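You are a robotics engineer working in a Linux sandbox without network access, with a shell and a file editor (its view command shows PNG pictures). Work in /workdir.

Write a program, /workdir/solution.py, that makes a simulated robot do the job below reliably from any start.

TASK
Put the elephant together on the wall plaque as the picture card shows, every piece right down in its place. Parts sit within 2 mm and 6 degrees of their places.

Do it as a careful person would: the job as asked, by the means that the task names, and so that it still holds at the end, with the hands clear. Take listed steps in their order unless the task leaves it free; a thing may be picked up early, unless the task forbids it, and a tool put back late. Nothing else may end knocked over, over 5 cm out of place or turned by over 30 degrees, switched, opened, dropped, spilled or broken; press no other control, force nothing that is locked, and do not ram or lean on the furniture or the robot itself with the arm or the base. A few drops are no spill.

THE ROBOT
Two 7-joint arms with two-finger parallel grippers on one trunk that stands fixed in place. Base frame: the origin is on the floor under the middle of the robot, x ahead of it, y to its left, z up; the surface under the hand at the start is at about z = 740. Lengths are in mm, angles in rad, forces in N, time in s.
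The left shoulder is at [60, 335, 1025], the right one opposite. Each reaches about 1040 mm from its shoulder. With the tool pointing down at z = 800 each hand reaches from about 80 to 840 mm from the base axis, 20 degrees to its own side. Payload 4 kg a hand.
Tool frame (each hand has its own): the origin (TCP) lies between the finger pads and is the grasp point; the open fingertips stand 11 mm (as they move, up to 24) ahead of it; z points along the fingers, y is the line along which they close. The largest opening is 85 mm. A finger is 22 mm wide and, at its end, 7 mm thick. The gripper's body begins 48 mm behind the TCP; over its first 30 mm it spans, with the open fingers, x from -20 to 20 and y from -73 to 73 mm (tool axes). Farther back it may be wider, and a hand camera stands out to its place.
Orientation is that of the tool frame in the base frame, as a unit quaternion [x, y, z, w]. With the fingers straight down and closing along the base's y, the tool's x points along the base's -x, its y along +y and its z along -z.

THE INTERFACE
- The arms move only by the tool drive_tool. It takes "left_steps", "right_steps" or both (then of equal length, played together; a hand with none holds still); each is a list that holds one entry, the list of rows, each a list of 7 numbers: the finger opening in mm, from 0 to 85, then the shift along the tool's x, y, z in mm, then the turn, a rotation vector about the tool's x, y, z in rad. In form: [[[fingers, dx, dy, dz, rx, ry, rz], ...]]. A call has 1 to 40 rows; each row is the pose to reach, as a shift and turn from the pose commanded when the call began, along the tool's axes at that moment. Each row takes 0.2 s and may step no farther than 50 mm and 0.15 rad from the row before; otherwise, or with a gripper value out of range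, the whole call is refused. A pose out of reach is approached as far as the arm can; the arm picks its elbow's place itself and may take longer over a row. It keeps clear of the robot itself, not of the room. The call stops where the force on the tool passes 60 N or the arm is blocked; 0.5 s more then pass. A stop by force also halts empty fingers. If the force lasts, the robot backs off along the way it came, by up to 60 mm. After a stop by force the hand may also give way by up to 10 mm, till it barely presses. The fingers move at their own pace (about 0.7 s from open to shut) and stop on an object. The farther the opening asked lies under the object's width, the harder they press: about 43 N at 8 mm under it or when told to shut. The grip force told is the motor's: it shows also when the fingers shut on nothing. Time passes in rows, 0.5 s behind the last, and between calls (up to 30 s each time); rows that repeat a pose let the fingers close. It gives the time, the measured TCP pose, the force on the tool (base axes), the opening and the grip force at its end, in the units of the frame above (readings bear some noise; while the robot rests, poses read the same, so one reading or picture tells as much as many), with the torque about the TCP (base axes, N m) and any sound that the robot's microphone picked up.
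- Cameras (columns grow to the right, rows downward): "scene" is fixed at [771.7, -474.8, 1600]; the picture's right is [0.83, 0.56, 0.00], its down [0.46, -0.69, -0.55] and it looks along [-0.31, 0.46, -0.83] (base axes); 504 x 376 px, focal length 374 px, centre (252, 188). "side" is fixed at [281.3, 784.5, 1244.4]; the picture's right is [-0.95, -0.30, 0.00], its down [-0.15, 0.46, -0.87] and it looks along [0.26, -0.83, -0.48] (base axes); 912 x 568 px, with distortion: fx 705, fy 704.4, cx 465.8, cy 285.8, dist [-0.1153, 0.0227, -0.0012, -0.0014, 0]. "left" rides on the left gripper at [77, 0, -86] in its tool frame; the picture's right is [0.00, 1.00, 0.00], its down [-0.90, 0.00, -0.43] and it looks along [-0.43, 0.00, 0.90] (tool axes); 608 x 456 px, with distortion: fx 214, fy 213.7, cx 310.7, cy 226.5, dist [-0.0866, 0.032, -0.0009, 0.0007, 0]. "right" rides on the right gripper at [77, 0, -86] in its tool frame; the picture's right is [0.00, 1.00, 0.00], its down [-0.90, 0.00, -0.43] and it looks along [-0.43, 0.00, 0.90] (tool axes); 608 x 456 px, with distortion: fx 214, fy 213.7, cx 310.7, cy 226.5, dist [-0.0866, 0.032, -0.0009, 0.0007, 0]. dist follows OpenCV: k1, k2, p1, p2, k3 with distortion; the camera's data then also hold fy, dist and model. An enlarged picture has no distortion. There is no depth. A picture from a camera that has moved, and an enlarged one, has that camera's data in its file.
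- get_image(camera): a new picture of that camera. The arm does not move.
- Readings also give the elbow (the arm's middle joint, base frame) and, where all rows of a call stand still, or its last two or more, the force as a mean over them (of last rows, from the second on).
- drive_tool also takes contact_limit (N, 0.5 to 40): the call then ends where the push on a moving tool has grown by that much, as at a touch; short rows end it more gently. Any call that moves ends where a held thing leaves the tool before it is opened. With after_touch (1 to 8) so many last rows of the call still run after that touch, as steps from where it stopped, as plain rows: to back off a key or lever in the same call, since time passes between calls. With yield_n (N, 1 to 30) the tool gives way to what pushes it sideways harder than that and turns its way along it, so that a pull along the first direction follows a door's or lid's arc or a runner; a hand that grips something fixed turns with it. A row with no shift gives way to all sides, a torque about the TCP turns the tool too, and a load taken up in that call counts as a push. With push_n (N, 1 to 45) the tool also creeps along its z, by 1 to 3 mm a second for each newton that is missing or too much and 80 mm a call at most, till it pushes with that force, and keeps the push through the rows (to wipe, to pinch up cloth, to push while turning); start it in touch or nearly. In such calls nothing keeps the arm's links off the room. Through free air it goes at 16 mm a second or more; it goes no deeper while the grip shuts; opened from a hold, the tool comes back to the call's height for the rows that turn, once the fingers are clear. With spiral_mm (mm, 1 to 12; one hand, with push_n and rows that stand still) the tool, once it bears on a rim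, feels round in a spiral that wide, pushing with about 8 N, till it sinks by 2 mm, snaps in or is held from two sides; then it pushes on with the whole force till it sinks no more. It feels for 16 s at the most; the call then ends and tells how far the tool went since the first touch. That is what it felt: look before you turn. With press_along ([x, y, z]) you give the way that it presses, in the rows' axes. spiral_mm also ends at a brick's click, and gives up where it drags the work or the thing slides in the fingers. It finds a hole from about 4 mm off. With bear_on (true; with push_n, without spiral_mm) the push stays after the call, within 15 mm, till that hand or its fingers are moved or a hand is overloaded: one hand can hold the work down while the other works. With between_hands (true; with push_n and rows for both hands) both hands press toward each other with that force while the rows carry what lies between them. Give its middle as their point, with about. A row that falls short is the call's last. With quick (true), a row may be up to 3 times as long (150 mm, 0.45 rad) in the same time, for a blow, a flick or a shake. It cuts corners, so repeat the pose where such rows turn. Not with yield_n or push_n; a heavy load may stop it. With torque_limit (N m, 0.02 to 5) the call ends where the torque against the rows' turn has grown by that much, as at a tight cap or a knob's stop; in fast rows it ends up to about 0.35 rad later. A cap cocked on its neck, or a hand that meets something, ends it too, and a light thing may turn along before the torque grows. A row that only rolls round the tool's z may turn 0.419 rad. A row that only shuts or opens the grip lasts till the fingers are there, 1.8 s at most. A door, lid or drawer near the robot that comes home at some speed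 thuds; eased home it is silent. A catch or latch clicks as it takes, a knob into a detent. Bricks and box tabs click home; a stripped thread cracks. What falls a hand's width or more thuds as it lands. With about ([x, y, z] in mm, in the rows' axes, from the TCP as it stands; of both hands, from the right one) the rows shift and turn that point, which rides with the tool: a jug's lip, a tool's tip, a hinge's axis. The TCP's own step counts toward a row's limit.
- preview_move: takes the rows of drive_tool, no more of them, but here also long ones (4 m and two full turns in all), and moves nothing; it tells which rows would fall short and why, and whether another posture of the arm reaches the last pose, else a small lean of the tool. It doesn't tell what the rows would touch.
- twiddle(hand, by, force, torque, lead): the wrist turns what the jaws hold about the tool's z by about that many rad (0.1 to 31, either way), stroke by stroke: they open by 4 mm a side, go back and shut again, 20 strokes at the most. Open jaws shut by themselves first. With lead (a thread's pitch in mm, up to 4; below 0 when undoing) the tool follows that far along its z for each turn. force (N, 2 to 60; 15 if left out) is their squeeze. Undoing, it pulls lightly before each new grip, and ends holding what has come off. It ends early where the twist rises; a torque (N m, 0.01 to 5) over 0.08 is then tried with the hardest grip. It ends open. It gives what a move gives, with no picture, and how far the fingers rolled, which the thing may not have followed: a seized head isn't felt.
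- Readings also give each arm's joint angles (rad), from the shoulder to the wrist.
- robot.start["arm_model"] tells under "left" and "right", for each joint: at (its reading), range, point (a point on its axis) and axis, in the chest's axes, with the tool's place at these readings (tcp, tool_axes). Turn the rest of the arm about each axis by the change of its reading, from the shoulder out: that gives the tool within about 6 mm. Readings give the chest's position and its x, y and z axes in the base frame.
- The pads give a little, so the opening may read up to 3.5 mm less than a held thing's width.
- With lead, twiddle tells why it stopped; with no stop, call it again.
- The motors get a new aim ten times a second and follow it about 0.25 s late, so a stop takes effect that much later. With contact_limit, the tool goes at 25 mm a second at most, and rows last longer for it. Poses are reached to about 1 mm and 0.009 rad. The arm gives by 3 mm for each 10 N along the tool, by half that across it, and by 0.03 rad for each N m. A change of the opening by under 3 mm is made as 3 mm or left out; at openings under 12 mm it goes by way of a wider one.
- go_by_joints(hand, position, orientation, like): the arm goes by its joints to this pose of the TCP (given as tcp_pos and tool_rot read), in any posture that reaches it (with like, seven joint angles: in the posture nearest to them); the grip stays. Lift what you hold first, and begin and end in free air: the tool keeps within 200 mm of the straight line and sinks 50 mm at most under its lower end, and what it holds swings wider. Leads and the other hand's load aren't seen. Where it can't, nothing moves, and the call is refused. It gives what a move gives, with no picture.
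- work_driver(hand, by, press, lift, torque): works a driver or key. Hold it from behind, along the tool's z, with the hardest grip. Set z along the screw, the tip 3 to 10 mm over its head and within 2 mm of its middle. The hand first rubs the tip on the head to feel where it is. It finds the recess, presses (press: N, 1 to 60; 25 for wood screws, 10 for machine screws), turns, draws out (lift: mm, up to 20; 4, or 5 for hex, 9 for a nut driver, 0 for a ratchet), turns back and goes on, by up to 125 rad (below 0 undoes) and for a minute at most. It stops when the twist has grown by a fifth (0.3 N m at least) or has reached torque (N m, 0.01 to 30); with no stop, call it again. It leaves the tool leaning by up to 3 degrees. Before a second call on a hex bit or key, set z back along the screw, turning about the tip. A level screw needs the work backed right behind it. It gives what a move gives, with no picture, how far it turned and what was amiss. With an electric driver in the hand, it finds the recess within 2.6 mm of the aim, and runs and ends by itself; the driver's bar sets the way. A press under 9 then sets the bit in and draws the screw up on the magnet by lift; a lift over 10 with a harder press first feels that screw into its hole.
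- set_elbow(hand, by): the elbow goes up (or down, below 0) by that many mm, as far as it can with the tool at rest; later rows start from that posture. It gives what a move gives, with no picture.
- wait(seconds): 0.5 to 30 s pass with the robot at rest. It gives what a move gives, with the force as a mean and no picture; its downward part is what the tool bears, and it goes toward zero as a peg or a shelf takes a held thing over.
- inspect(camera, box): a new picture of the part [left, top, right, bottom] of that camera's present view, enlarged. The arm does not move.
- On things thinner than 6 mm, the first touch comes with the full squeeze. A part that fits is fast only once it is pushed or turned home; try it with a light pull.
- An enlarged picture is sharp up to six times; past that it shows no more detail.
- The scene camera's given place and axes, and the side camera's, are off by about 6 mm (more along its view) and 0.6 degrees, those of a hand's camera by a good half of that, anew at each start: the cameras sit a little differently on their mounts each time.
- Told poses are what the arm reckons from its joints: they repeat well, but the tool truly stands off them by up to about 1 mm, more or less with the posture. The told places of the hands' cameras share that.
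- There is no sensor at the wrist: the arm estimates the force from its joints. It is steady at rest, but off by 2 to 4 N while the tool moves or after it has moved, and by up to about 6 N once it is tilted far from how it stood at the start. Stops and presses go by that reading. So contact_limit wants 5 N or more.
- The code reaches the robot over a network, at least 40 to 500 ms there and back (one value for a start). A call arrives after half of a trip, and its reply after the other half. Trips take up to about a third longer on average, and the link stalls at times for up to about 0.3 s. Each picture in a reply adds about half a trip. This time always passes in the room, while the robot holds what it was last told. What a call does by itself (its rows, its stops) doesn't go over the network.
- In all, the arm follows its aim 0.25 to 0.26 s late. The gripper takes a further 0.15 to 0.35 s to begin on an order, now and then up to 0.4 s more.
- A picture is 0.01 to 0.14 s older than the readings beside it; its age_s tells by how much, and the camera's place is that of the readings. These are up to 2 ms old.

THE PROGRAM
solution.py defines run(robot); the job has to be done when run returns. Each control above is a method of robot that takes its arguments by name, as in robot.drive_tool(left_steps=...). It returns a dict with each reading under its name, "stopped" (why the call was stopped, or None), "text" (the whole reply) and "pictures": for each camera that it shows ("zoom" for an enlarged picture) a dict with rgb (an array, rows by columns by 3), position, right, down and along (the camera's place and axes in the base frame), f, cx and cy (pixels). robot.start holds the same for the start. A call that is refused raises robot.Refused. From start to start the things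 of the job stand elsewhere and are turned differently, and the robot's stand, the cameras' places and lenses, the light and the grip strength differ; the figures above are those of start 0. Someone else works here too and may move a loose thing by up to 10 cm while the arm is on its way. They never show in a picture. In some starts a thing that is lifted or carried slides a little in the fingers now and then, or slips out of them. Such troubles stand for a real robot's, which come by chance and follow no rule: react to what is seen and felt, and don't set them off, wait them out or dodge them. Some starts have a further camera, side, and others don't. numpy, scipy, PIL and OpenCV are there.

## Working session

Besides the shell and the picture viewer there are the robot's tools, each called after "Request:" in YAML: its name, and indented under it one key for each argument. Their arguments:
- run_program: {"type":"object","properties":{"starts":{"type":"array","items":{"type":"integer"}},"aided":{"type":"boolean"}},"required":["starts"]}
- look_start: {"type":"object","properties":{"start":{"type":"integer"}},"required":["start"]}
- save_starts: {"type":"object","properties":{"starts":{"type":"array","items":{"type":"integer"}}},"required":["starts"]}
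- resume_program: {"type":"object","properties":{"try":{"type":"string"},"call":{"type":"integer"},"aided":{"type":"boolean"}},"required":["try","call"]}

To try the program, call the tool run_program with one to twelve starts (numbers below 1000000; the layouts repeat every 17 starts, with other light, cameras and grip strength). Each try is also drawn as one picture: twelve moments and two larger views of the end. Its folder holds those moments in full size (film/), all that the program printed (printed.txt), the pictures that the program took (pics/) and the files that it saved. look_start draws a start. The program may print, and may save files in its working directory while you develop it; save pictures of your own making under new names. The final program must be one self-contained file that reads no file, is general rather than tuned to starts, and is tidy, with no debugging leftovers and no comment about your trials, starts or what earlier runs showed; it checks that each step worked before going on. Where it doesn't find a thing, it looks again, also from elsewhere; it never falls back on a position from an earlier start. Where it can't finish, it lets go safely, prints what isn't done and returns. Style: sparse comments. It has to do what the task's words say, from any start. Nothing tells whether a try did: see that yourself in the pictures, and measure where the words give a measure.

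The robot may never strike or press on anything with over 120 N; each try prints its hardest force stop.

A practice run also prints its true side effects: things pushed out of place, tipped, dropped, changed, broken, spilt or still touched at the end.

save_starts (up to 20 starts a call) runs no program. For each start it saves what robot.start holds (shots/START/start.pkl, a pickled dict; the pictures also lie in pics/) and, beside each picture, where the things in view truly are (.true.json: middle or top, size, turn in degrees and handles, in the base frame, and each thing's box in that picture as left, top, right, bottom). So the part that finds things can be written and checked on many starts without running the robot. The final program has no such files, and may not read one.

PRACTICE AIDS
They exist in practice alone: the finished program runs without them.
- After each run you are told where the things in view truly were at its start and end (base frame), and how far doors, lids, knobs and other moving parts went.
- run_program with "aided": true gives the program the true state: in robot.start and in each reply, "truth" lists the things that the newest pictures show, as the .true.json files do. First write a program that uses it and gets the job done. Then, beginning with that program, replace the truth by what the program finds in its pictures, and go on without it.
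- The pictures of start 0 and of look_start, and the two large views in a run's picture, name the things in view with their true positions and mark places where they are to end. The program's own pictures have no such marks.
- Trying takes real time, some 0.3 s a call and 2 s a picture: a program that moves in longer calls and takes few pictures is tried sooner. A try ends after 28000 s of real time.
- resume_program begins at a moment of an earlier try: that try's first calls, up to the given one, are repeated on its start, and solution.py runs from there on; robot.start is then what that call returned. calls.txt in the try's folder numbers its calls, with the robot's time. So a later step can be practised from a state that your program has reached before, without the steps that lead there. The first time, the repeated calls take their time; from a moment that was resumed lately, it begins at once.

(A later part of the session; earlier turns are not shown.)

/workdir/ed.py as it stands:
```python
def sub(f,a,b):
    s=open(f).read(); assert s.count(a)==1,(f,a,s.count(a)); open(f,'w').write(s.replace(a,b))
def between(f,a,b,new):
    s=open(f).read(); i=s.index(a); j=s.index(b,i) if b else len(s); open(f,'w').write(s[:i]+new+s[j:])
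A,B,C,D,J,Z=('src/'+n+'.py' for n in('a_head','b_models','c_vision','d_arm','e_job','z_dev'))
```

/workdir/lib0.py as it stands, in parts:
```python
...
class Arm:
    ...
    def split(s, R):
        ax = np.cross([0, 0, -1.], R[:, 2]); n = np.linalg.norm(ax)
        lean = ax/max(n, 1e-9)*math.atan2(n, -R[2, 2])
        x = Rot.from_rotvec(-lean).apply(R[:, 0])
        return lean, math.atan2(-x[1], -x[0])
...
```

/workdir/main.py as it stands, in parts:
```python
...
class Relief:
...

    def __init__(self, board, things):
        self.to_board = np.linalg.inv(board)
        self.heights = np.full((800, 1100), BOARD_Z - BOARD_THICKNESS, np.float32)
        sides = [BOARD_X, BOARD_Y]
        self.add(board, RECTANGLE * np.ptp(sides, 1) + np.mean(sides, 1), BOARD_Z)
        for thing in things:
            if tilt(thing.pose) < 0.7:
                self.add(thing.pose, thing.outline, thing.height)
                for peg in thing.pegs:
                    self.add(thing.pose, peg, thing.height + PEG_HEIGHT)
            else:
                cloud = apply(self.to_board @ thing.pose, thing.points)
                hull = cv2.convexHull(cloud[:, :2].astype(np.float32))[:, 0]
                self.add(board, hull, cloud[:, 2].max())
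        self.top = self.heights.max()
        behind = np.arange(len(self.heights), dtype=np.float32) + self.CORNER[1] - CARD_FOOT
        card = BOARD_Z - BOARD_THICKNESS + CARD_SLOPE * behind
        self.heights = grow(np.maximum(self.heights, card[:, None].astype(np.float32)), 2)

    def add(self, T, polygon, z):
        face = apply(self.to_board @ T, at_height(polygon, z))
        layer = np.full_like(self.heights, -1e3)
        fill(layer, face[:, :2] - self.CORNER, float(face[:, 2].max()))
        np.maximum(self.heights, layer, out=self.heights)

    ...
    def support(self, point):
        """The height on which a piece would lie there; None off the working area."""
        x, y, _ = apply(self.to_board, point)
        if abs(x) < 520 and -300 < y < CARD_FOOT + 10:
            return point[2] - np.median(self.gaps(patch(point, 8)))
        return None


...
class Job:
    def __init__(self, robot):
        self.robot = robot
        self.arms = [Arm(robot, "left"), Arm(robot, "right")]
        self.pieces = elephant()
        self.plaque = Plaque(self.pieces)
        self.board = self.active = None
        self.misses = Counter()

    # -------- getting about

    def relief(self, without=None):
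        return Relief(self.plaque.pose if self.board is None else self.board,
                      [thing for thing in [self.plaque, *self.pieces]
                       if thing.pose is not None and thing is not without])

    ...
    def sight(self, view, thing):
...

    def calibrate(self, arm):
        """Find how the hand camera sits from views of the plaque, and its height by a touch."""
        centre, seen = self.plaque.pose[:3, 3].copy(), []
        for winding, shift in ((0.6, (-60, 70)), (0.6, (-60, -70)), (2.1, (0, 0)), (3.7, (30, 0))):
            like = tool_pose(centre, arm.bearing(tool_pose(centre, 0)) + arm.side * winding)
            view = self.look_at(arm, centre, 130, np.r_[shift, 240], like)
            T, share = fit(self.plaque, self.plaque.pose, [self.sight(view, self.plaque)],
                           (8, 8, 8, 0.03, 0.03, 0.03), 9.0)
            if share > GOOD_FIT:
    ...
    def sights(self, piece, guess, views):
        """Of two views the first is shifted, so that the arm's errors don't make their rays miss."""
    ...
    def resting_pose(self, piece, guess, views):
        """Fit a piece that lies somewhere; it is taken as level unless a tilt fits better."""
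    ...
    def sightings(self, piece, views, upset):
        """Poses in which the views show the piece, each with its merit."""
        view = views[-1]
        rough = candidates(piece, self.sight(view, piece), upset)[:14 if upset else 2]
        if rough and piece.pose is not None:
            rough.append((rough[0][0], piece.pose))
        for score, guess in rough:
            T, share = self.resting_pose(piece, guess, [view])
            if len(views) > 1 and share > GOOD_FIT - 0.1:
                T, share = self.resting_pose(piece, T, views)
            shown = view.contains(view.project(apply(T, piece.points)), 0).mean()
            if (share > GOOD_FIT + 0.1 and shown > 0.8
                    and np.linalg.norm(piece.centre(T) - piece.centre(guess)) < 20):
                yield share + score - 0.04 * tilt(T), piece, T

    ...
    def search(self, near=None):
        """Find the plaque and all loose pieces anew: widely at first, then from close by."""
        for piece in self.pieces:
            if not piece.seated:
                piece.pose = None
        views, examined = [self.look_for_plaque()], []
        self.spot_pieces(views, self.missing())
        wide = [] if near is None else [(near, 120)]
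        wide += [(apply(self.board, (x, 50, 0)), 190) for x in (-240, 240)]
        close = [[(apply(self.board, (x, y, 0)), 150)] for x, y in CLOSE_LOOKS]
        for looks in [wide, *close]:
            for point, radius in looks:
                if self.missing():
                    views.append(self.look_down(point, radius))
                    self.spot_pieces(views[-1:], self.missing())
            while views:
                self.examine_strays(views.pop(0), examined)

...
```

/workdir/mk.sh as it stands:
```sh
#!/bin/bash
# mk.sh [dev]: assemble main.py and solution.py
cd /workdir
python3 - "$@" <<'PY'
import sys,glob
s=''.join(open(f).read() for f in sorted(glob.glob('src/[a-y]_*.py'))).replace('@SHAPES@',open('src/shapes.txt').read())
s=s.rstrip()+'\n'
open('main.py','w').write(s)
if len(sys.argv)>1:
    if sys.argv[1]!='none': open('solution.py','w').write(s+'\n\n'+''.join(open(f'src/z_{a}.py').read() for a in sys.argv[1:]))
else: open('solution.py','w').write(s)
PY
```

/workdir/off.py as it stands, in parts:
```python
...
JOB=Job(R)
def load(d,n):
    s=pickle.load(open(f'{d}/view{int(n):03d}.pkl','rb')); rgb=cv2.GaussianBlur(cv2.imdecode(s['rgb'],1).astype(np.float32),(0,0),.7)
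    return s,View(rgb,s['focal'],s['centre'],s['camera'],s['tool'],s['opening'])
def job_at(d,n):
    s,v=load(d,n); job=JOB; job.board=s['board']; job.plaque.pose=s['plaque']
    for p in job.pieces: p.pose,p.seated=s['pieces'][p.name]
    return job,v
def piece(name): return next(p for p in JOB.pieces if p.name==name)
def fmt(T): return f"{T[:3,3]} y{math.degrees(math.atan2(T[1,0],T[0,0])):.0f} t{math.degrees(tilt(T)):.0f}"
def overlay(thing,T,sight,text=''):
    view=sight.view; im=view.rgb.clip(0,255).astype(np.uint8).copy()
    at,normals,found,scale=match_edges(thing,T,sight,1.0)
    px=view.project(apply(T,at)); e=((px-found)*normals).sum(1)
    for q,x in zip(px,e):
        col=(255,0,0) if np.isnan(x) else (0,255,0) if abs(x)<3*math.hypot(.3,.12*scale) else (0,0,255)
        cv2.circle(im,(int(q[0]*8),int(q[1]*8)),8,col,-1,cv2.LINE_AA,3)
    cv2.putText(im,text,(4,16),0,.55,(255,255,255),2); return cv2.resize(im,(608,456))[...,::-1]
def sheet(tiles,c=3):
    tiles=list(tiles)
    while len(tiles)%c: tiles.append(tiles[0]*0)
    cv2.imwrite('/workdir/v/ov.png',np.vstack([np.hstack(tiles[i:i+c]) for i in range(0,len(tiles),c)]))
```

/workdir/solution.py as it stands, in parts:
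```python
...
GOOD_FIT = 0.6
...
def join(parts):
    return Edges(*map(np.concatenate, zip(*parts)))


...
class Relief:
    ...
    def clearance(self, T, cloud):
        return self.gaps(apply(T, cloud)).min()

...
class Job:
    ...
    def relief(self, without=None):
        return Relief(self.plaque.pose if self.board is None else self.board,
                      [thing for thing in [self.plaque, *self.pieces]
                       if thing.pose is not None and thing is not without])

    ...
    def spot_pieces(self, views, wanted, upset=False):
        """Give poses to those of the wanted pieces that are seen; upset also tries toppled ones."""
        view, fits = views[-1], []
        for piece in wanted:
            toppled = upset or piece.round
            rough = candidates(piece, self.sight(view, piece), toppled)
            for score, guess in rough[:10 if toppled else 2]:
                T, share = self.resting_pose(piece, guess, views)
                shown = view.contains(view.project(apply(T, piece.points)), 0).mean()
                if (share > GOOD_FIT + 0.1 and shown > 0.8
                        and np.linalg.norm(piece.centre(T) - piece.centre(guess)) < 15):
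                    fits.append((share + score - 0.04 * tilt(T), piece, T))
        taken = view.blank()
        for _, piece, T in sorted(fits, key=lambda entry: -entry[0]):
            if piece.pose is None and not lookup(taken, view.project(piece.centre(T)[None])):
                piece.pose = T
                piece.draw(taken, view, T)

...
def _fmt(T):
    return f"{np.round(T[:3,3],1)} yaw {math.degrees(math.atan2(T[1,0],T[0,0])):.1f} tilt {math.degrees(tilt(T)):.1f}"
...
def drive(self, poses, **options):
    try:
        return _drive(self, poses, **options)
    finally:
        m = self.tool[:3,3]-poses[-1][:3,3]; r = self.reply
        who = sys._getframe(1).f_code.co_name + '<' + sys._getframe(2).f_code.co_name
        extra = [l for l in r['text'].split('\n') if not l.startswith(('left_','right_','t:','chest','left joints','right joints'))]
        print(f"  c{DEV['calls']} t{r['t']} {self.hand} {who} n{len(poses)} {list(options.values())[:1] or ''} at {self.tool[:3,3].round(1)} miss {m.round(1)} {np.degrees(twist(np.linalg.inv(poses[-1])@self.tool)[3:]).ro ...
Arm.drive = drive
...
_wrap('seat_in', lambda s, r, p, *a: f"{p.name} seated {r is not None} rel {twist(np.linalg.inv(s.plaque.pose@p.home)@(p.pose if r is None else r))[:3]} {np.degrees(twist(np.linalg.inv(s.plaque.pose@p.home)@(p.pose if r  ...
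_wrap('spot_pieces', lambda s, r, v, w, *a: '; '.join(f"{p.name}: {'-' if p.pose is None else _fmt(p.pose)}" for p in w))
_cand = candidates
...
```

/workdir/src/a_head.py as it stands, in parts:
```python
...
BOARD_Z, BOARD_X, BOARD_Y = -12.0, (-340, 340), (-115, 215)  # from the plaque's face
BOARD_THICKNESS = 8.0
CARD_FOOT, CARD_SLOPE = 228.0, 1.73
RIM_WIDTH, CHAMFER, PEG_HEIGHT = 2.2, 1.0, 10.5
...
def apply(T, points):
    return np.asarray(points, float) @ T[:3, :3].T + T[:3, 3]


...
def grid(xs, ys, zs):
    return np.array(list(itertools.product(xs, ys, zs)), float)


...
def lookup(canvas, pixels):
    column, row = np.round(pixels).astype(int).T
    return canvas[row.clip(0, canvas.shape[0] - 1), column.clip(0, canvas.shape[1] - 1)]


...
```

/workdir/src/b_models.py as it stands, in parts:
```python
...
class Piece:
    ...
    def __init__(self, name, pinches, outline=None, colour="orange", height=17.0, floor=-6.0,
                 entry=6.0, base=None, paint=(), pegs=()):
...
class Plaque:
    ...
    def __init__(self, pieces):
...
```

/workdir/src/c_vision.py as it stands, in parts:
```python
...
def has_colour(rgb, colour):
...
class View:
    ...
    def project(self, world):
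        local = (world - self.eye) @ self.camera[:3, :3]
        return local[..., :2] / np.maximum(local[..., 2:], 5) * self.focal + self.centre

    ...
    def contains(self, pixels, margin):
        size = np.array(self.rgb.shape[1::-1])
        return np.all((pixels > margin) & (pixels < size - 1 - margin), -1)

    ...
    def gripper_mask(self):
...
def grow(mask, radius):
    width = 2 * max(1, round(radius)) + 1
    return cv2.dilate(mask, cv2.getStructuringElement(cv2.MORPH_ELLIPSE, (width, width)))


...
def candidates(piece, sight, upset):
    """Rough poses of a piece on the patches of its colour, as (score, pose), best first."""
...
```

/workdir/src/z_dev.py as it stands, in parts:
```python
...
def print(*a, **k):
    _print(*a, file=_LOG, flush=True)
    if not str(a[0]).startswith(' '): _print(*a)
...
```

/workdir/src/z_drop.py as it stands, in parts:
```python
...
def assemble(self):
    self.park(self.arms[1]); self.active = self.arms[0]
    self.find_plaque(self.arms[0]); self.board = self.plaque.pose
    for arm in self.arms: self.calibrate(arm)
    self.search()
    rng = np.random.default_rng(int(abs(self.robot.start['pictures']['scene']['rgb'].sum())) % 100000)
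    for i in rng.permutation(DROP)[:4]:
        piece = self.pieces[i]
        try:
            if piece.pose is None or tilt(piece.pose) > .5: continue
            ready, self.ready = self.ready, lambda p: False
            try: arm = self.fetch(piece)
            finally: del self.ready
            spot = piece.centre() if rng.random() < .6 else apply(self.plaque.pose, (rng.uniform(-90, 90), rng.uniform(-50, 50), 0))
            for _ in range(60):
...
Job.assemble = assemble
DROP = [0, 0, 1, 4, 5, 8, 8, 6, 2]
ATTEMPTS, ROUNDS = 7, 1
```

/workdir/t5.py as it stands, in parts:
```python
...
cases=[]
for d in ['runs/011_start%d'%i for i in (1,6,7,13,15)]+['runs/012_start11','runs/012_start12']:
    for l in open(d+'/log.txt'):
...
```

View /workdir/v/ov.png

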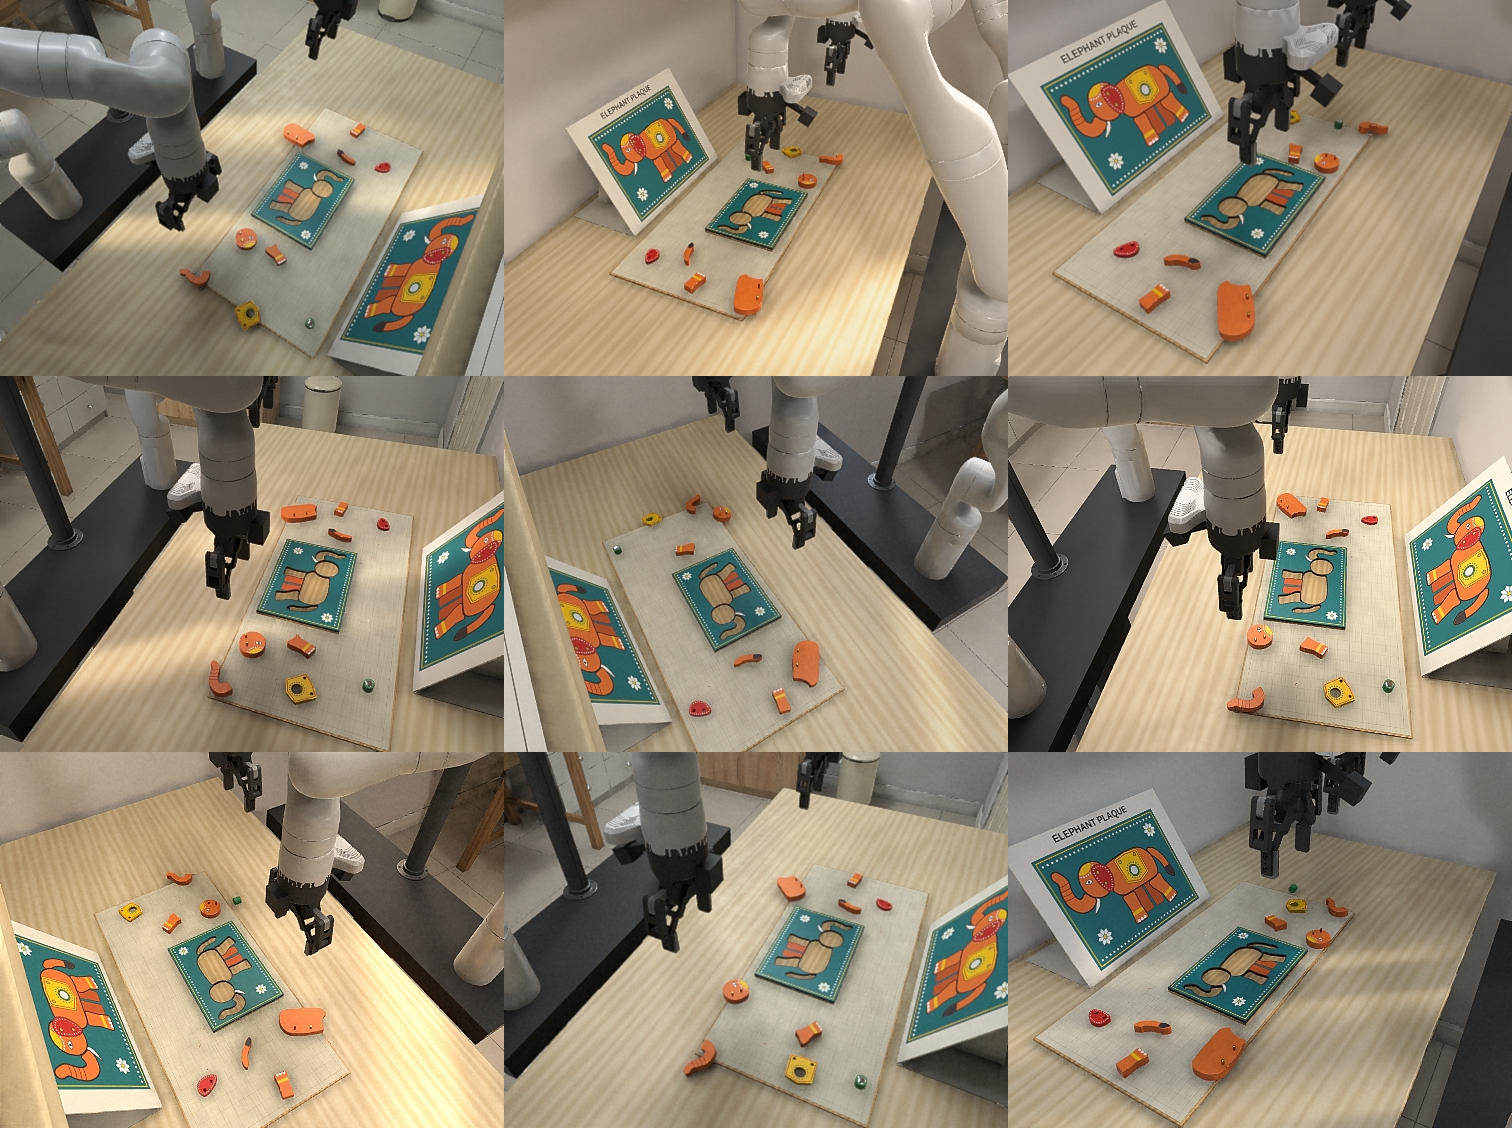

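```bash
cd /workdir; python3 - <<'E'
import json,glob,pickle,numpy as np
for s,pts in ((1,[(130,235),(214,170),(20,255),(190,100)]),(2,[(95,212),(218,115),(2,255)]),(13,[(82,233),(200,144),(2,272),(240,88)]),(3,[(414,318)]),(5,[(413,298)]),(8,[(160,358)]),(0,[(329,361)])):
    st=pickle.load(open(f'shots/{s}/start.pkl','rb')); c=st['pictures']['scene']
    t=json.load(open(glob.glob(f'shots/{s}/pics/*scene*.true.json')[0])); t=t if isinstance(t,list) else t.get('things',t)
    pl=[x for x in t if x['name']=='wall plaque'][0]; at=[v for k,v in pl.items() if k in('middle','top','middle_mm','top_mm') or 'top' in k or 'midd' in k][0]
    o=[]
    for u,v in pts:
        r=np.array(c['along'])+np.array(c['right'])*(u-c['cx'])/c['f']+np.array(c['down'])*(v-c['cy'])/c['f']; p=np.array(c['position']); p=p+r*(740-p[2])/r[2]
        o.append((round(at[1]-p[1]),round(p[0]-at[0])))
    print(s,at,o)
E
```

```text
1 [748.0, 760.0] [(518, 80), (866, 29), (354, 272), (1264, 333)]
2 [748.0, 760.0] [(479, 86), (894, 70), (311, 151)]
13 [748.0, 760.0] [(541, 88), (961, 99), (389, 129), (1339, 210)]
3 [748.0, 760.0] [(919, 96)]
5 [748.0, 760.0] [(919, 101)]
8 [748.0, 760.0] [(510, 96)]
0 [748.0, 760.0] [(1035, 86)]
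```

```bash
cd /workdir; python3 - <<'E'
import json,glob,pickle,numpy as np
for s,pts in ((1,[(130,235),(214,170),(20,255),(190,100)]),(2,[(95,212),(218,115),(2,255)]),(13,[(82,233),(200,144),(2,272),(240,88)]),(3,[(414,318)]),(5,[(413,298)]),(8,[(160,358)]),(0,[(329,361)])):
    st=pickle.load(open(f'shots/{s}/start.pkl','rb')); c=st['pictures']['scene']
    t=json.load(open(glob.glob(f'shots/{s}/pics/*scene*.true.json')[0])); t=t if isinstance(t,list) else t.get('things',t)
    pl=[x for x in t if x['name']=='wall plaque'][0]; at=[v for k,v in pl.items() if isinstance(v,list) and len(v)==3 and k!='size'][0]
    o=[]
    for u,v in pts:
        r=np.array(c['along'])+np.array(c['right'])*(u-c['cx'])/c['f']+np.array(c['down'])*(v-c['cy'])/c['f']; p=np.array(c['position']); p=p+r*(740-p[2])/r[2]
        o.append((round(at[1]-p[1]),round(p[0]-at[0])))
    print(s,at,o)
E
```

```text
1 [590.0, 40.0, 754.0] [(-202, 238), (146, 187), (-366, 430), (544, 491)]
2 [590.0, 90.0, 754.0] [(-191, 244), (224, 228), (-359, 309)]
13 [590.0, 40.0, 754.0] [(-179, 246), (241, 257), (-331, 287), (619, 368)]
3 [590.0, 40.0, 754.0] [(199, 254)]
5 [590.0, 40.0, 754.0] [(199, 259)]
8 [590.0, 40.0, 754.0] [(-210, 254)]
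0 [590.0, 40.0, 754.0] [(315, 244)]
```

```bash
cd /workdir; cat > t7.py <<'E'
exec(open('off.py').read())
tiles=[]
for d in ['runs/011_start%d'%i for i in (1,6,7,8,13,15)]+['runs/012_start%d'%i for i in (9,10,11,12)]:
    acc=np.zeros((160,900,3),np.float32); best=np.zeros((160,900))
    X,Y=np.meshgrid(np.arange(900)-450,330-np.arange(160))
    for n in range(10,22):
        s,v=load(d,n)
        if s['board'] is None: continue
        W=apply(s['board'],np.c_[X.ravel(),Y.ravel(),np.full(X.size,-20)]); px=v.project(W).astype(np.float32)
        ok=v.contains(px,2)&(lookup(v.gripper_mask(),px)==0); q=(ok/np.linalg.norm(W-v.eye,axis=1)).reshape(X.shape)
        im=cv2.remap(v.rgb,px[:,0].reshape(X.shape),px[:,1].reshape(X.shape),1); m=q>best; acc[m]=im[m]; best[m]=q[m]
    im=acc.clip(0,255).astype(np.uint8)[...,::-1].copy()
    for y in (228,250): im[330-y,::4]=(0,0,255)
    for x in range(-400,401,100): cv2.putText(im,str(x),(x+440,155),0,.35,(255,0,0))
    cv2.putText(im,d[-7:],(4,14),0,.5,(255,0,0)); tiles.append(im)
sheet(tiles,2)
E
python3 t7.py
```

```text
(no output)
```

View /workdir/v/ov.png

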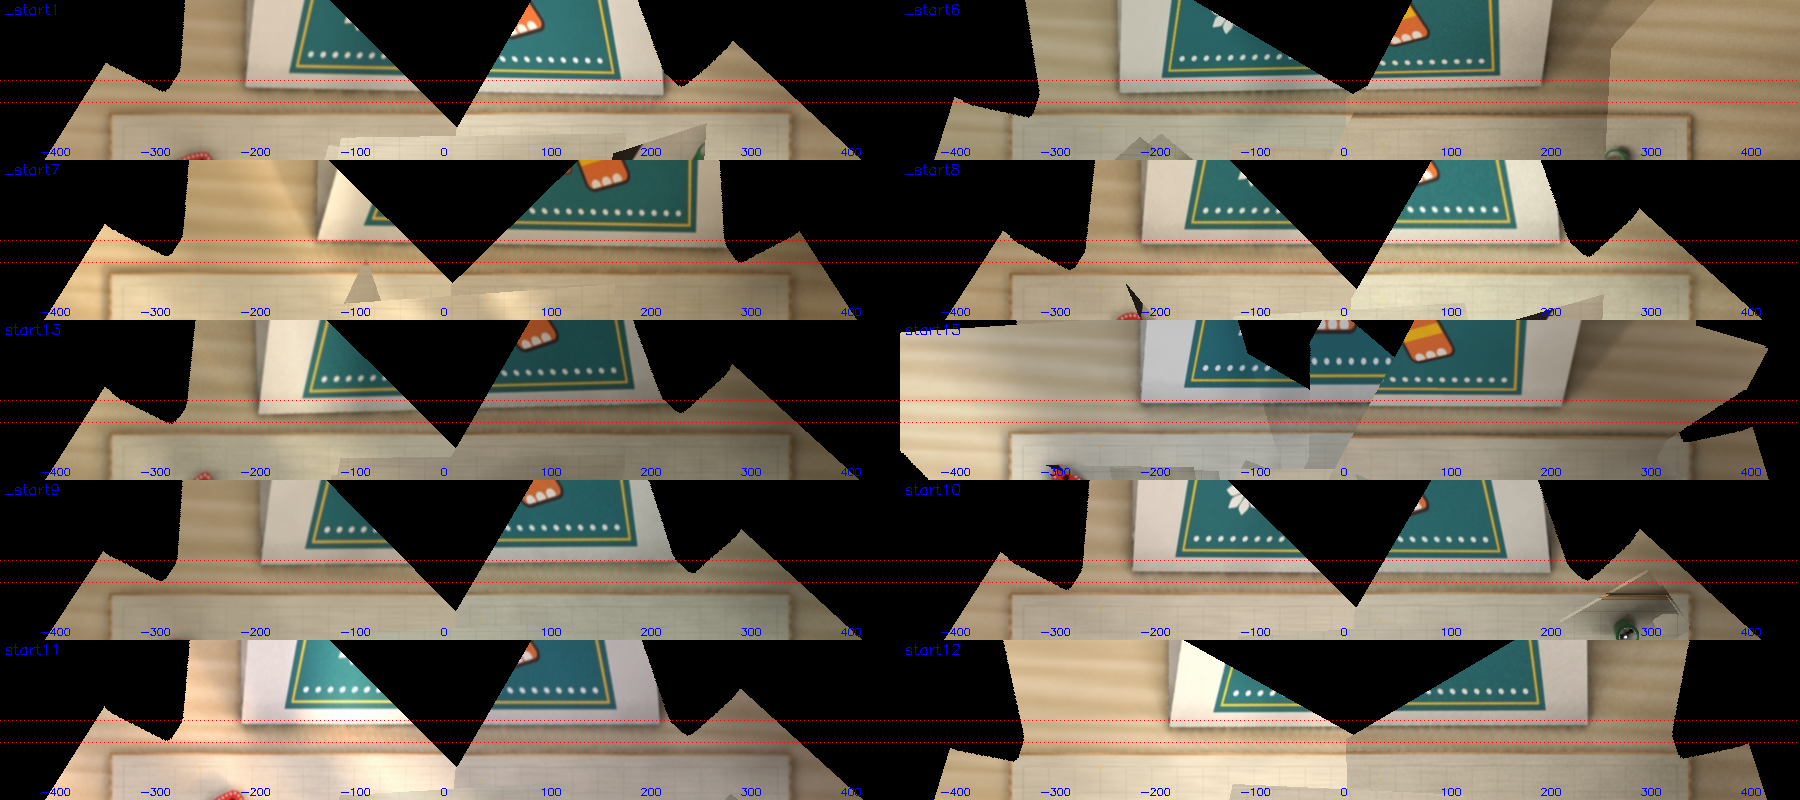

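```bash
cd /workdir; cat > e9.py <<'E'
from ed import *
sub(A,"CARD_FOOT, CARD_SLOPE = 228.0, 1.73","CARD_FOOT, CARD_SLOPE, CARD_MARGIN = 228.0, 1.73, 70.0")
sub(D,"    def __init__(self, board, things):","    def __init__(self, board, things, card_span):")
between(D,"        behind = np.arange","    def add(",'''        y, x = np.ogrid[:800, :1100]
        beside_card = (x + self.CORNER[0] < card_span[0]) | (x + self.CORNER[0] > card_span[1])
        behind = y + self.CORNER[1] - CARD_FOOT - 80 * beside_card
        card = BOARD_Z - BOARD_THICKNESS + CARD_SLOPE * behind
        self.heights = grow(np.maximum(self.heights, card.astype(np.float32)), 2)

''')
sub(D,"-300 < y < CARD_FOOT + 10:","-300 < y < CARD_FOOT + 35:")
sub(J,"        self.misses = Counter()\n","        self.misses = Counter()\n        self.card_span = (-math.inf, math.inf)\n")
sub(J,"if thing.pose is not None and thing is not without])","if thing.pose is not None and thing is not without], self.card_span)")
sub(J,'''    def calibrate(self, arm):''','''    def spot_card(self, views):
        """Find how far the picture card reaches to the sides, by the teal of its picture."""
        line = grid(np.arange(-450, 451, 5), [CARD_FOOT + 36], [15])
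        teal = np.zeros(len(line), bool)
        for view in views:
            pixels = view.project(apply(self.board, line))
            teal |= (has_colour(lookup(view.rgb, pixels), "teal") & view.contains(pixels, 2)
                     & (lookup(view.gripper_mask(), pixels) == 0))
        if teal.sum() > 20 and 300 < np.ptp(line[teal, 0]) < 360:
            self.card_span = (line[teal, 0].min() - CARD_MARGIN, line[teal, 0].max() + CARD_MARGIN)

    def calibrate(self, arm):''')
sub(J,'''            while views:
                self.examine''','''            self.spot_card(views)
            while views:
                self.examine''')
E
python3 e9.py; ./mk.sh none; cat > t8.py <<'E'
exec(open('off.py').read())
for d in ['runs/011_start%d'%i for i in (1,6,7,8,13,15)]+['runs/012_start%d'%i for i in (9,10,11,12)]:
    first=[int(m.group(1)) for m in re.finditer(r'fit\d+ track_plaque plaque pics \[(\d+)',open(d+'/log.txt').read())][0]
    job,_=job_at(d,first+2); job.card_span=None; job.spot_card([load(d,n)[1] for n in range(first,first+3)]); print(d,first,job.card_span)
JOB.card_span=(-1e3,1e3); tiles=[]
for d,n,name in(('runs/012_start9',174,'hind leg'),('runs/012_start12',44,'tail')):
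    job,v=job_at(d,n+1); p=piece(name); vs=[load(d,n)[1],v]; was=p.pose; p.pose=None
    r=[]
    for sc,g in candidates(p,job.sight(v,p),True)[:14]:
        T,s1=job.resting_pose(p,g,[v]); T2,s2=job.resting_pose(p,T,vs); r.append((s2,T2)); print(f'{sc:.2f} {fmt(g)} {s1:.2f} {fmt(T)} {s2:.2f} {fmt(T2)}')
    s2,T=max(r,key=lambda e:e[0]); tiles+=[overlay(p,T,s,f'{s2:.2f}') for s in job.sights(p,T,vs)]
sheet(tiles,2)
E
python3 t8.py
```

```text
runs/011_start1 14 (np.float64(-230.0), np.float64(240.0))
runs/011_start6 10 (np.float64(-260.0), np.float64(215.0))
runs/011_start7 14 None
runs/011_start8 10 (np.float64(-230.0), np.float64(240.0))
runs/011_start13 12 (np.float64(-220.0), np.float64(255.0))
runs/011_start15 10 (np.float64(-235.0), np.float64(230.0))
runs/012_start9 10 (np.float64(-210.0), np.float64(250.0))
runs/012_start10 10 (np.float64(-245.0), np.float64(225.0))
runs/012_start11 10 (np.float64(-235.0), np.float64(230.0))
runs/012_start12 10 (np.float64(-210.0), np.float64(265.0))
0.84 [616.9  27.9 785.2] y-5 t66 0.42 [615.8  34.1 798.2] y-7 t57 0.03 [615.3  35.  800. ] y-6 t58
0.83 [618.8  30.6 783.2] y-150 t66 0.54 [620.   33.6 791. ] y-155 t62 0.00 [619.8  34.2 792. ] y-155 t62
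0.82 [617.6  29.1 786.3] y175 t66 0.45 [622.   18.6 766.6] y141 t73 0.37 [622.9  19.8 768.8] y24 t90
0.82 [619.8  25.7 778.7] y-60 t66 0.38 [622.7  19.1 768.7] y-45 t68 0.37 [622.3  19.5 768.7] y-40 t69
0.82 [621.4  33.1 784.7] y30 t66 0.63 [620.7  39.2 799.3] y20 t64 0.00 [620.7  39.1 799.2] y21 t64
0.81 [616.1  26.9 780.4] y-0 t90 0.36 [620.6  26.2 777.7] y-146 t90 0.26 [621.2  26.1 776.7] y-148 t90
0.80 [614.1  28.5 785.2] y10 t66 0.25 [610.8  39.1 803.2] y11 t64 0.00 [610.2  47.5 820.6] y3 t58
0.80 [610.3  28.2 786.2] y-163 t66 0.65 [610.6  33.4 794.5] y-169 t65 0.15 [610.5  33.4 794.6] y-169 t65
0.80 [617.6  25.4 780.4] y120 t66 0.46 [622.   18.6 766.6] y140 t73 0.38 [622.3  17.1 763.9] y125 t75
0.80 [619.4  29.2 783.2] y-165 t66 0.55 [620.   33.8 791.3] y-155 t62 0.00 [619.8  34.4 792.5] y-155 t62
0.79 [614.8  29.7 786.3] y-170 t66 0.54 [612.4  45.1 813.7] y-171 t60 0.00 [612.3  49.2 822.2] y-176 t58
0.79 [611.2  28.7 786.1] y17 t66 0.40 [609.2  19.9 772.7] y-6 t68 0.13 [610.5  19.1 771.8] y-2 t68
0.79 [625.7  17.6 793.3] y51 t115 0.47 [625.   21.2 801.3] y47 t118 0.00 [623.3  26.9 815.2] y45 t123
0.79 [623.5  31.5 784.7] y15 t66 0.57 [621.5  35.7 793.1] y24 t63 0.00 [621.4  36.  793.7] y24 t63
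0.58 [682.8 172.9 854.7] y-120 t115 0.47 [670.1 170.7 854.5] y-176 t112 0.00 [668.5 170.7 854.3] y180 t111
0.58 [682.  175.5 850.4] y-120 t90 0.44 [682.1 187.  875.1] y-107 t90 0.00 [682.  187.6 876.4] y-107 t90
0.57 [668.7 172.1 840.8] y40 t66 0.27 [669.7 174.  840.7] y51 t63 0.00 [669.2 175.3 842.3] y54 t49
0.57 [686.6 173.9 850.4] y-105 t90 0.59 [686.4 170.4 844.8] y-110 t98 0.00 [689.4 167.3 842.7] y-115 t90
0.57 [681.  177.2 846. ] y120 t66 0.33 [674.4 175.1 844.2] y71 t72 0.00 [678.1 181.6 861.2] y73 t90
0.56 [669.9 183.6 849.2] y-148 t66 0.50 [675.4 187.8 852.7] y169 t65 0.00 [677.1 188.1 854.6] y166 t65
0.56 [676.  177.5 846. ] y75 t66 0.24 [680.  173.6 846.5] y69 t90 0.00 [682.2 189.2 880.9] y72 t90
0.56 [671.2 170.8 842.9] y90 t90 0.22 [671.7 170.8 843.1] y33 t58 0.00 [670.1 172.2 837.3] y49 t62
0.55 [685.1 165.8 852.9] y30 t115 0.40 [678.4 166.  855.2] y12 t122 0.00 [678.3 168.  854.4] y1 t115
0.55 [682.7 179.4 846. ] y135 t66 0.47 [677.  185.5 852.3] y140 t63 0.00 [670.4 188.9 856.4] y128 t59
0.55 [685.2 173.9 852.9] y60 t115 0.40 [684.5 171.2 846.2] y73 t119 0.00 [684.  169.5 842. ] y74 t123
0.55 [677.4 181.  849.2] y-163 t66 0.48 [681.7 182.9 847.6] y157 t66 0.00 [682.9 183.3 849.3] y155 t66
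0.55 [670.5 171.3 840.8] y55 t66 0.35 [669.8 171.  836.1] y52 t63 0.00 [670.4 166.9 826.6] y46 t56
0.55 [681.8 164.7 852.9] y15 t115 0.46 [675.2 166.2 849.6] y-22 t113 0.00 [674.4 166.4 848.4] y-16 t113
```

View /workdir/v/ov.png

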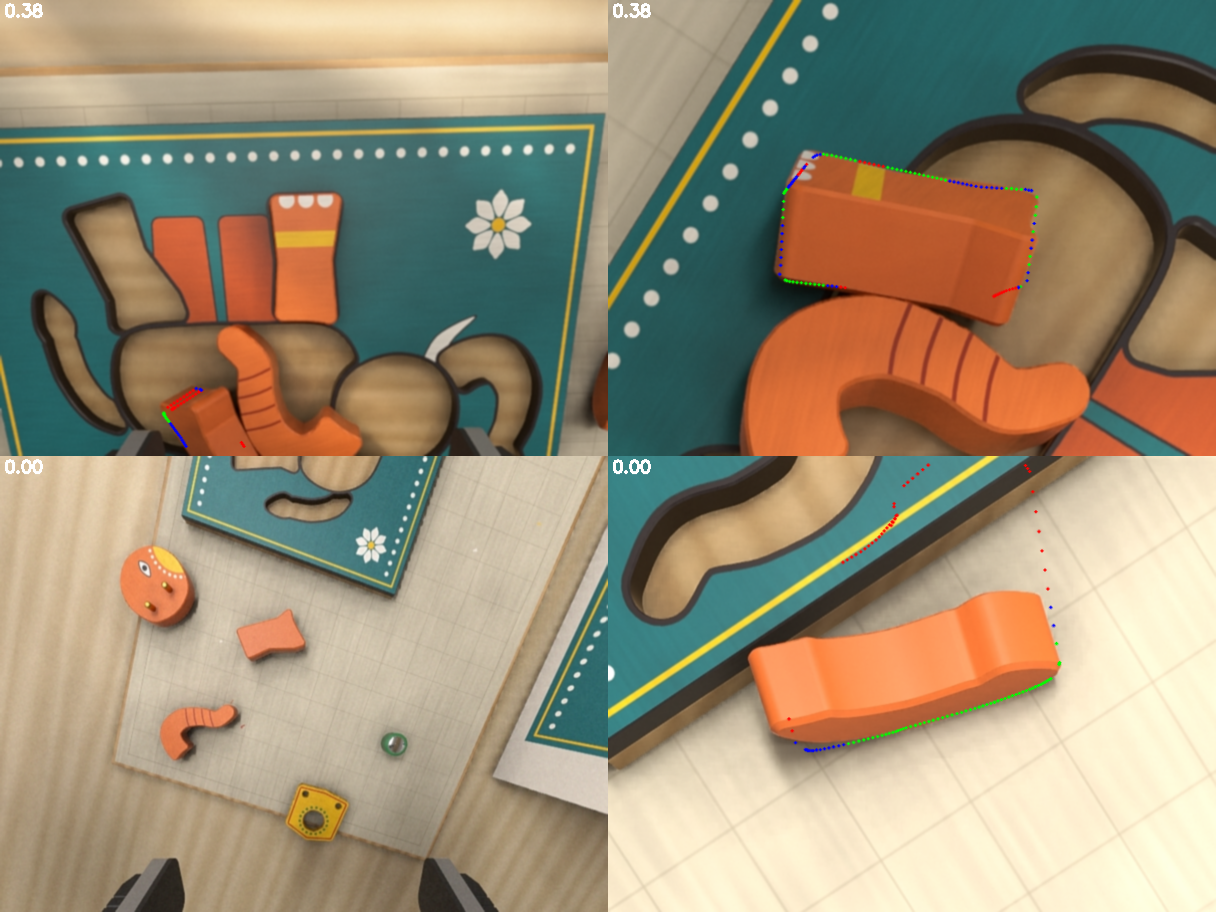

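```bash
cd /workdir; cat > e10.py <<'E'
from ed import *
sub(J,'''        view = views[-1]
        rough = candidates(piece, self.sight(view, piece), upset)[:14 if upset else 2]''','''        view = views[-1]
        sight = self.sight(view, piece)
        rough = candidates(piece, sight, upset)[:14 if upset else 2]''')
sub(J,'''            if (share > GOOD_FIT + 0.1 and shown > 0.8
''','''            if (share > GOOD_FIT + 0.1 and shown > 0.8 and sight.relief.clearance(T, piece.points) < 10
''')
sub(J,"if teal.sum() > 20 and 300 < np.ptp","if teal.sum() > 15 and 300 < np.ptp")
s=open('src/z_drop.py').read()
s=s.replace("rng.permutation(DROP)[:4]","[0, rng.choice([1, 4, 5, 8, 4, 5])]").replace("DROP = [0, 0, 1, 4, 5, 8, 8, 6, 2]\n","")
open('src/z_drop.py','w').write(s)
sub(Z,"""'; '.join(f"{p.name}: {'-' if p.pose is None else _fmt(p.pose)}" for p in w))""","""'; '.join(f"{p.name}: {_fmt(p.pose)}" for p in r))""")
sub(Z,"""extra = [l for l in r['text'].split('\\n') if not l.startswith(('left_','right_','t:','chest','left joints','right joints'))]""","""extra = [l for l in r['text'].split('\\n') if not l.startswith(('left_','right_','t:','chest','left joints','right joints','hardest press'))]""")
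E
python3 e10.py; ./mk.sh dev drop; python3 -c "import ast;ast.parse(open('solution.py').read())"
```

```text
(no output)
```

Request:
run_program:
  starts: [9,12,15,8,14,16]
  aided: true

```text
start 9: the program ran to its end; ended at 536 s after 334 calls; force stops 0; side effects: none; picture: runs/013_start9/film.png
truly, at the start (base frame, mm): body piece middle [522.0, 291.0, 762.0], turned 103.0 degrees; head piece middle [510.0, -169.0, 762.0], turned -176.0 degrees; trunk piece middle [517.0, -264.0, 756.0], turned 112.0 degrees; front leg piece middle [597.0, 375.0, 756.0], turned 26.0 degrees; hind leg piece middle [615.0, -146.0, 756.0], turned 50.0 degrees; tail piece middle [626.0, 223.0, 756.0], turned -125.0 degrees; ear piece middle [739.0, 307.0, 753.0], turned -6.0 degrees; saddle cloth piece middle [659.0, -291.0, 753.0], turned -135.0 degrees; mirror boss middle [653.0, -211.0, 757.0], turned 111.0 degrees; wall plaque middle [590.0, 40.0, 754.0], turned -90.0 degrees; cream project board middle [640.0, 40.0, 744.0], turned -90.0 degrees
truly, at the end (base frame, mm): body piece middle [522.0, 291.0, 762.0], turned 103.0 degrees; head piece middle [510.0, -169.0, 762.0], turned -176.0 degrees; trunk piece middle [517.0, -264.0, 756.0], turned 112.0 degrees; front leg piece middle [597.0, 375.0, 756.0], turned 26.0 degrees; hind leg piece middle [615.0, -146.0, 756.0], turned 50.0 degrees; tail piece middle [599.0, 219.0, 759.0], turned -98.0 degrees; ear piece middle [739.0, 307.0, 753.0], turned -6.0 degrees; saddle cloth piece middle [659.0, -291.0, 753.0], turned -135.0 degrees; mirror boss middle [685.0, -182.0, 758.0], turned 138.0 degrees; wall plaque middle [590.0, 40.0, 754.0], turned -90.0 degrees; cream project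 board middle [640.0, 40.0, 744.0], turned -90.0 degrees; picture card middle [931.0, 21.0, 873.0], turned -90.0 degrees
DROPPED tail [625. 220. 801.]
DROPPED mirror boss [ 653. -211.  801.]
GO 68
tail: it slipped out of the fingers; looking again
tail: the arm fell short; looking again
tail: the arm fell short; looking again
tail: the arm fell short; looking again
tail: the arm fell short; looking again
tail: the arm fell short; looking again
trunk: the arm fell short; looking again
trunk: the arm fell short; looking again
trunk: the arm fell short; looking again
trunk: the arm fell short; looking again
trunk: the arm fell short; looking again
trunk: the arm fell short; looking again
trunk: the arm fell short; looking again
head: the arm fell short; looking again
head: the arm fell short; looking again
head: the arm fell short; looking again
head: the arm fell short; looking again
head: the arm fell short; looking again
head: the arm fell short; looking again
head: the arm fell short; looking again
body: the arm fell short; looking again
body: the arm fell short; looking again
body: the arm fell short; looking again
body: the arm fell short; looking again
body: the arm fell short; looking again
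body: the arm fell short; looking again
body: the arm fell short; looking again
front leg: the arm fell short; looking again
front leg: the arm fell short; looking again
front leg: the arm fell short; looking again
front leg: the arm fell short; looking again
front leg: the arm fell short; looking again
front leg: the arm fell short; looking again
front leg: the arm fell short; looking again
hind leg: the arm fell short; looking again
hind leg: the arm fell short; looking again
hind leg: the arm fell short; looking again
hind leg: the arm fell short; looking again
hind leg: the arm fell short; looking again
hind leg: the arm fell short; looking again
hind leg: the arm fell short; looking again
Stopped early: the arm fell short
Stopped early: the arm fell short
Not in place: tail, trunk, head, body, front leg, hind leg, ear, saddle cloth, mirror boss
calls 334 pics 53 cpu 92.466997665

start 12: the program ran to its end; ended at 756 s after 384 calls; force stops 0; side effects: none; picture: runs/013_start12/film.png
truly, at the start (base frame, mm): body piece middle [553.0, 243.0, 762.0], turned 167.0 degrees; head piece middle [542.0, -190.0, 762.0], turned -38.0 degrees; trunk piece middle [604.0, -292.0, 756.0], turned -65.0 degrees; front leg piece middle [653.0, 324.0, 756.0], turned 164.0 degrees; hind leg piece middle [660.0, -212.0, 756.0], turned -124.0 degrees; tail piece middle [676.0, 173.0, 756.0], turned -125.0 degrees; ear piece middle [774.0, 216.0, 753.0], turned 170.0 degrees; saddle cloth piece middle [728.0, -335.0, 753.0], turned -3.0 degrees; mirror boss middle [757.0, -273.0, 757.0], turned -102.0 degrees; wall plaque middle [640.0, -10.0, 754.0], turned -90.0 degrees; cream project board middle [690.0, -10.0, 744.0], turned -90.0 degrees
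truly, at the end (base frame, mm): body piece middle [657.0, -31.0, 768.0], turned -90.0 degrees; head piece middle [670.0, 40.0, 768.0], turned -90.0 degrees; trunk piece middle [670.0, 80.0, 762.0], turned -89.0 degrees; front leg piece middle [602.0, 2.0, 762.0], turned -90.0 degrees; hind leg piece middle [603.0, -70.0, 762.0], turned -90.0 degrees; tail piece middle [643.0, -96.0, 762.0], turned -90.0 degrees; ear piece middle [667.0, 24.0, 776.0], turned -90.0 degrees; saddle cloth piece middle [660.0, -34.0, 776.0], turned -90.0 degrees; mirror boss middle [655.0, -34.0, 780.0], turned -96.0 degrees
DROPPED tail [675. 169. 802.]
DROPPED trunk [623. -24. 760.]
GO 68
front leg: it is not where it was; looking again
The elephant is together.
calls 384 pics 131 cpu 59.036609324

start 15: the program ran to its end; ended at 972 s after 555 calls; force stops 0; side effects: none; picture: runs/013_start15/film.png
truly, at the start (base frame, mm): body piece middle [586.0, 257.0, 762.0], turned -70.0 degrees; head piece middle [536.0, -172.0, 762.0], turned -139.0 degrees; trunk piece middle [568.0, -296.0, 756.0], turned -80.0 degrees; front leg piece middle [661.0, 372.0, 756.0], turned -159.0 degrees; hind leg piece middle [632.0, -138.0, 756.0], turned -17.0 degrees; tail piece middle [737.0, 210.0, 756.0], turned -7.0 degrees; ear piece middle [797.0, 319.0, 753.0], turned 125.0 degrees; saddle cloth piece middle [684.0, -236.0, 753.0], turned -55.0 degrees; mirror boss middle [793.0, -270.0, 757.0], turned 176.0 degrees; wall plaque middle [640.0, 40.0, 754.0], turned -90.0 degrees; cream project board middle [690.0, 40.0, 744.0], turned -90.0 degrees
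truly, at the end (base frame, mm): body piece middle [657.0, 18.0, 768.0], turned -90.0 degrees; head piece middle [670.0, 89.0, 768.0], turned -90.0 degrees; trunk piece middle [671.0, 130.0, 762.0], turned -90.0 degrees; front leg piece middle [602.0, 51.0, 762.0], turned -90.0 degrees; hind leg piece middle [584.0, -111.0, 763.0], turned -176.0 degrees; tail piece middle [643.0, -47.0, 762.0], turned -91.0 degrees; ear piece middle [667.0, 72.0, 776.0], turned -90.0 degrees; saddle cloth piece middle [660.0, 14.0, 776.0], turned -90.0 degrees; mirror boss middle [655.0, 14.0, 780.0], turned 42.0 degrees
DROPPED tail [616.  39. 760.]
DROP failed it is not where it was
GO 62
head: it slipped out of the fingers; looking again
hind leg: it slipped out of the fingers; looking again
hind leg: the plaque is not where it was; looking again
hind leg: it slipped out of the fingers; looking again
The hind leg cannot be found.
saddle cloth: it slipped out of the fingers; looking again
saddle cloth: something is in the fingers' way; looking again
mirror boss: it slipped out of the fingers; looking again
Not in place: hind leg
calls 555 pics 185 cpu 70.212615549

start 8: the program ran to its end; ended at 833 s after 470 calls; force stops 0; side effects: none; picture: runs/013_start8/film.png
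truly, at the start (base frame, mm): body piece middle [501.0, 242.0, 762.0], turned -27.0 degrees; head piece middle [530.0, -150.0, 762.0], turned -140.0 degrees; trunk piece middle [551.0, -301.0, 756.0], turned -153.0 degrees; front leg piece middle [610.0, 336.0, 756.0], turned -10.0 degrees; hind leg piece middle [640.0, -156.0, 756.0], turned 100.0 degrees; tail piece middle [640.0, 243.0, 756.0], turned -57.0 degrees; ear piece middle [739.0, 256.0, 753.0], turned -73.0 degrees; saddle cloth piece middle [715.0, -249.0, 753.0], turned -75.0 degrees; mirror boss middle [451.0, -146.0, 750.0], turned 85.0 degrees; wall plaque middle [590.0, 40.0, 754.0], turned -90.0 degrees; cream project board middle [640.0, 40.0, 744.0], turned -90.0 degrees
truly, at the end (base frame, mm): body piece middle [606.0, 19.0, 768.0], turned -90.0 degrees; head piece middle [619.0, 90.0, 768.0], turned -90.0 degrees; trunk piece middle [620.0, 130.0, 762.0], turned -90.0 degrees; front leg piece middle [551.0, 51.0, 762.0], turned -90.0 degrees; hind leg piece middle [552.0, -21.0, 762.0], turned -90.0 degrees; tail piece middle [617.0, 218.0, 759.0], turned -137.0 degrees; ear piece middle [615.0, 74.0, 776.0], turned -90.0 degrees; saddle cloth piece middle [609.0, 15.0, 776.0], turned -90.0 degrees; mirror boss middle [604.0, 16.0, 780.0], turned 89.0 degrees
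DROPPED tail [622. 125. 759.]
DROPPED front leg [610. 335. 801.]
GO 69
trunk: it is not where it was; looking again
Not in place: tail
calls 470 pics 149 cpu 91.857296823

start 14: the program ran to its end; ended at 787 s after 468 calls; force stops 0; side effects: none; picture: runs/013_start14/film.png
truly, at the start (base frame, mm): body piece middle [536.0, 257.0, 762.0], turned -70.0 degrees; head piece middle [530.0, -150.0, 762.0], turned -140.0 degrees; trunk piece middle [470.0, -283.0, 756.0], turned 82.0 degrees; front leg piece middle [610.0, 336.0, 756.0], turned -10.0 degrees; hind leg piece middle [615.0, -146.0, 756.0], turned 50.0 degrees; tail piece middle [712.0, 165.0, 756.0], turned -5.0 degrees; ear piece middle [750.0, 272.0, 753.0], turned 152.0 degrees; saddle cloth piece middle [663.0, -252.0, 753.0], turned 49.0 degrees; mirror boss middle [781.0, -180.0, 757.0], turned -127.0 degrees; wall plaque middle [590.0, 40.0, 754.0], turned -90.0 degrees; cream project board middle [640.0, 40.0, 744.0], turned -90.0 degrees
truly, at the end (base frame, mm): body piece middle [606.0, 19.0, 768.0], turned -90.0 degrees; head piece middle [619.0, 90.0, 768.0], turned -90.0 degrees; trunk piece middle [619.0, 131.0, 762.0], turned -90.0 degrees; front leg piece middle [551.0, 52.0, 762.0], turned -90.0 degrees; hind leg piece middle [552.0, -20.0, 762.0], turned -90.0 degrees; tail piece middle [694.0, 62.0, 754.0], turned -97.0 degrees; ear piece middle [615.0, 74.0, 776.0], turned -90.0 degrees; saddle cloth piece middle [609.0, 16.0, 776.0], turned -91.0 degrees; mirror boss middle [604.0, 16.0, 780.0], turned -127.0 degrees
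DROPPED tail [636.  87. 759.]
DROPPED front leg [610. 335. 801.]
GO 67
The tail cannot be found.
trunk: it slipped out of the fingers; looking again
head: it slipped out of the fingers; looking again
ear: it slipped out of the fingers; looking again
Not in place: tail
calls 468 pics 166 cpu 90.954046234

start 16: the program ran to its end; ended at 602 s after 350 calls; force stops 0; side effects: none; picture: runs/013_start16/film.png
truly, at the start (base frame, mm): body piece middle [522.0, 314.0, 762.0], turned 16.0 degrees; head piece middle [530.0, -150.0, 762.0], turned -140.0 degrees; trunk piece middle [493.0, -305.0, 756.0], turned -155.0 degrees; front leg piece middle [610.0, 336.0, 756.0], turned -10.0 degrees; hind leg piece middle [615.0, -146.0, 756.0], turned 50.0 degrees; tail piece middle [626.0, 223.0, 756.0], turned -125.0 degrees; ear piece middle [724.0, 263.0, 753.0], turned 71.0 degrees; saddle cloth piece middle [634.0, -235.0, 753.0], turned -55.0 degrees; mirror boss middle [741.0, -196.0, 757.0], turned 50.0 degrees; wall plaque middle [590.0, 40.0, 754.0], turned -90.0 degrees; cream project board middle [640.0, 40.0, 744.0], turned -90.0 degrees
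truly, at the end (base frame, mm): body piece middle [607.0, 20.0, 768.0], turned -90.0 degrees; head piece middle [619.0, 90.0, 768.0], turned -90.0 degrees; trunk piece middle [620.0, 130.0, 762.0], turned -90.0 degrees; front leg piece middle [552.0, 52.0, 762.0], turned -90.0 degrees; hind leg piece middle [552.0, -21.0, 762.0], turned -90.0 degrees; tail piece middle [593.0, -46.0, 762.0], turned -90.0 degrees; ear piece middle [616.0, 74.0, 776.0], turned -90.0 degrees; saddle cloth piece middle [610.0, 15.0, 776.0], turned -90.0 degrees; mirror boss middle [605.0, 16.0, 780.0], turned 50.0 degrees
DROPPED tail [625. 221. 801.]
DROPPED front leg [610. 334. 801.]
GO 68
The elephant is together.
calls 350 pics 118 cpu 41.9759816
```

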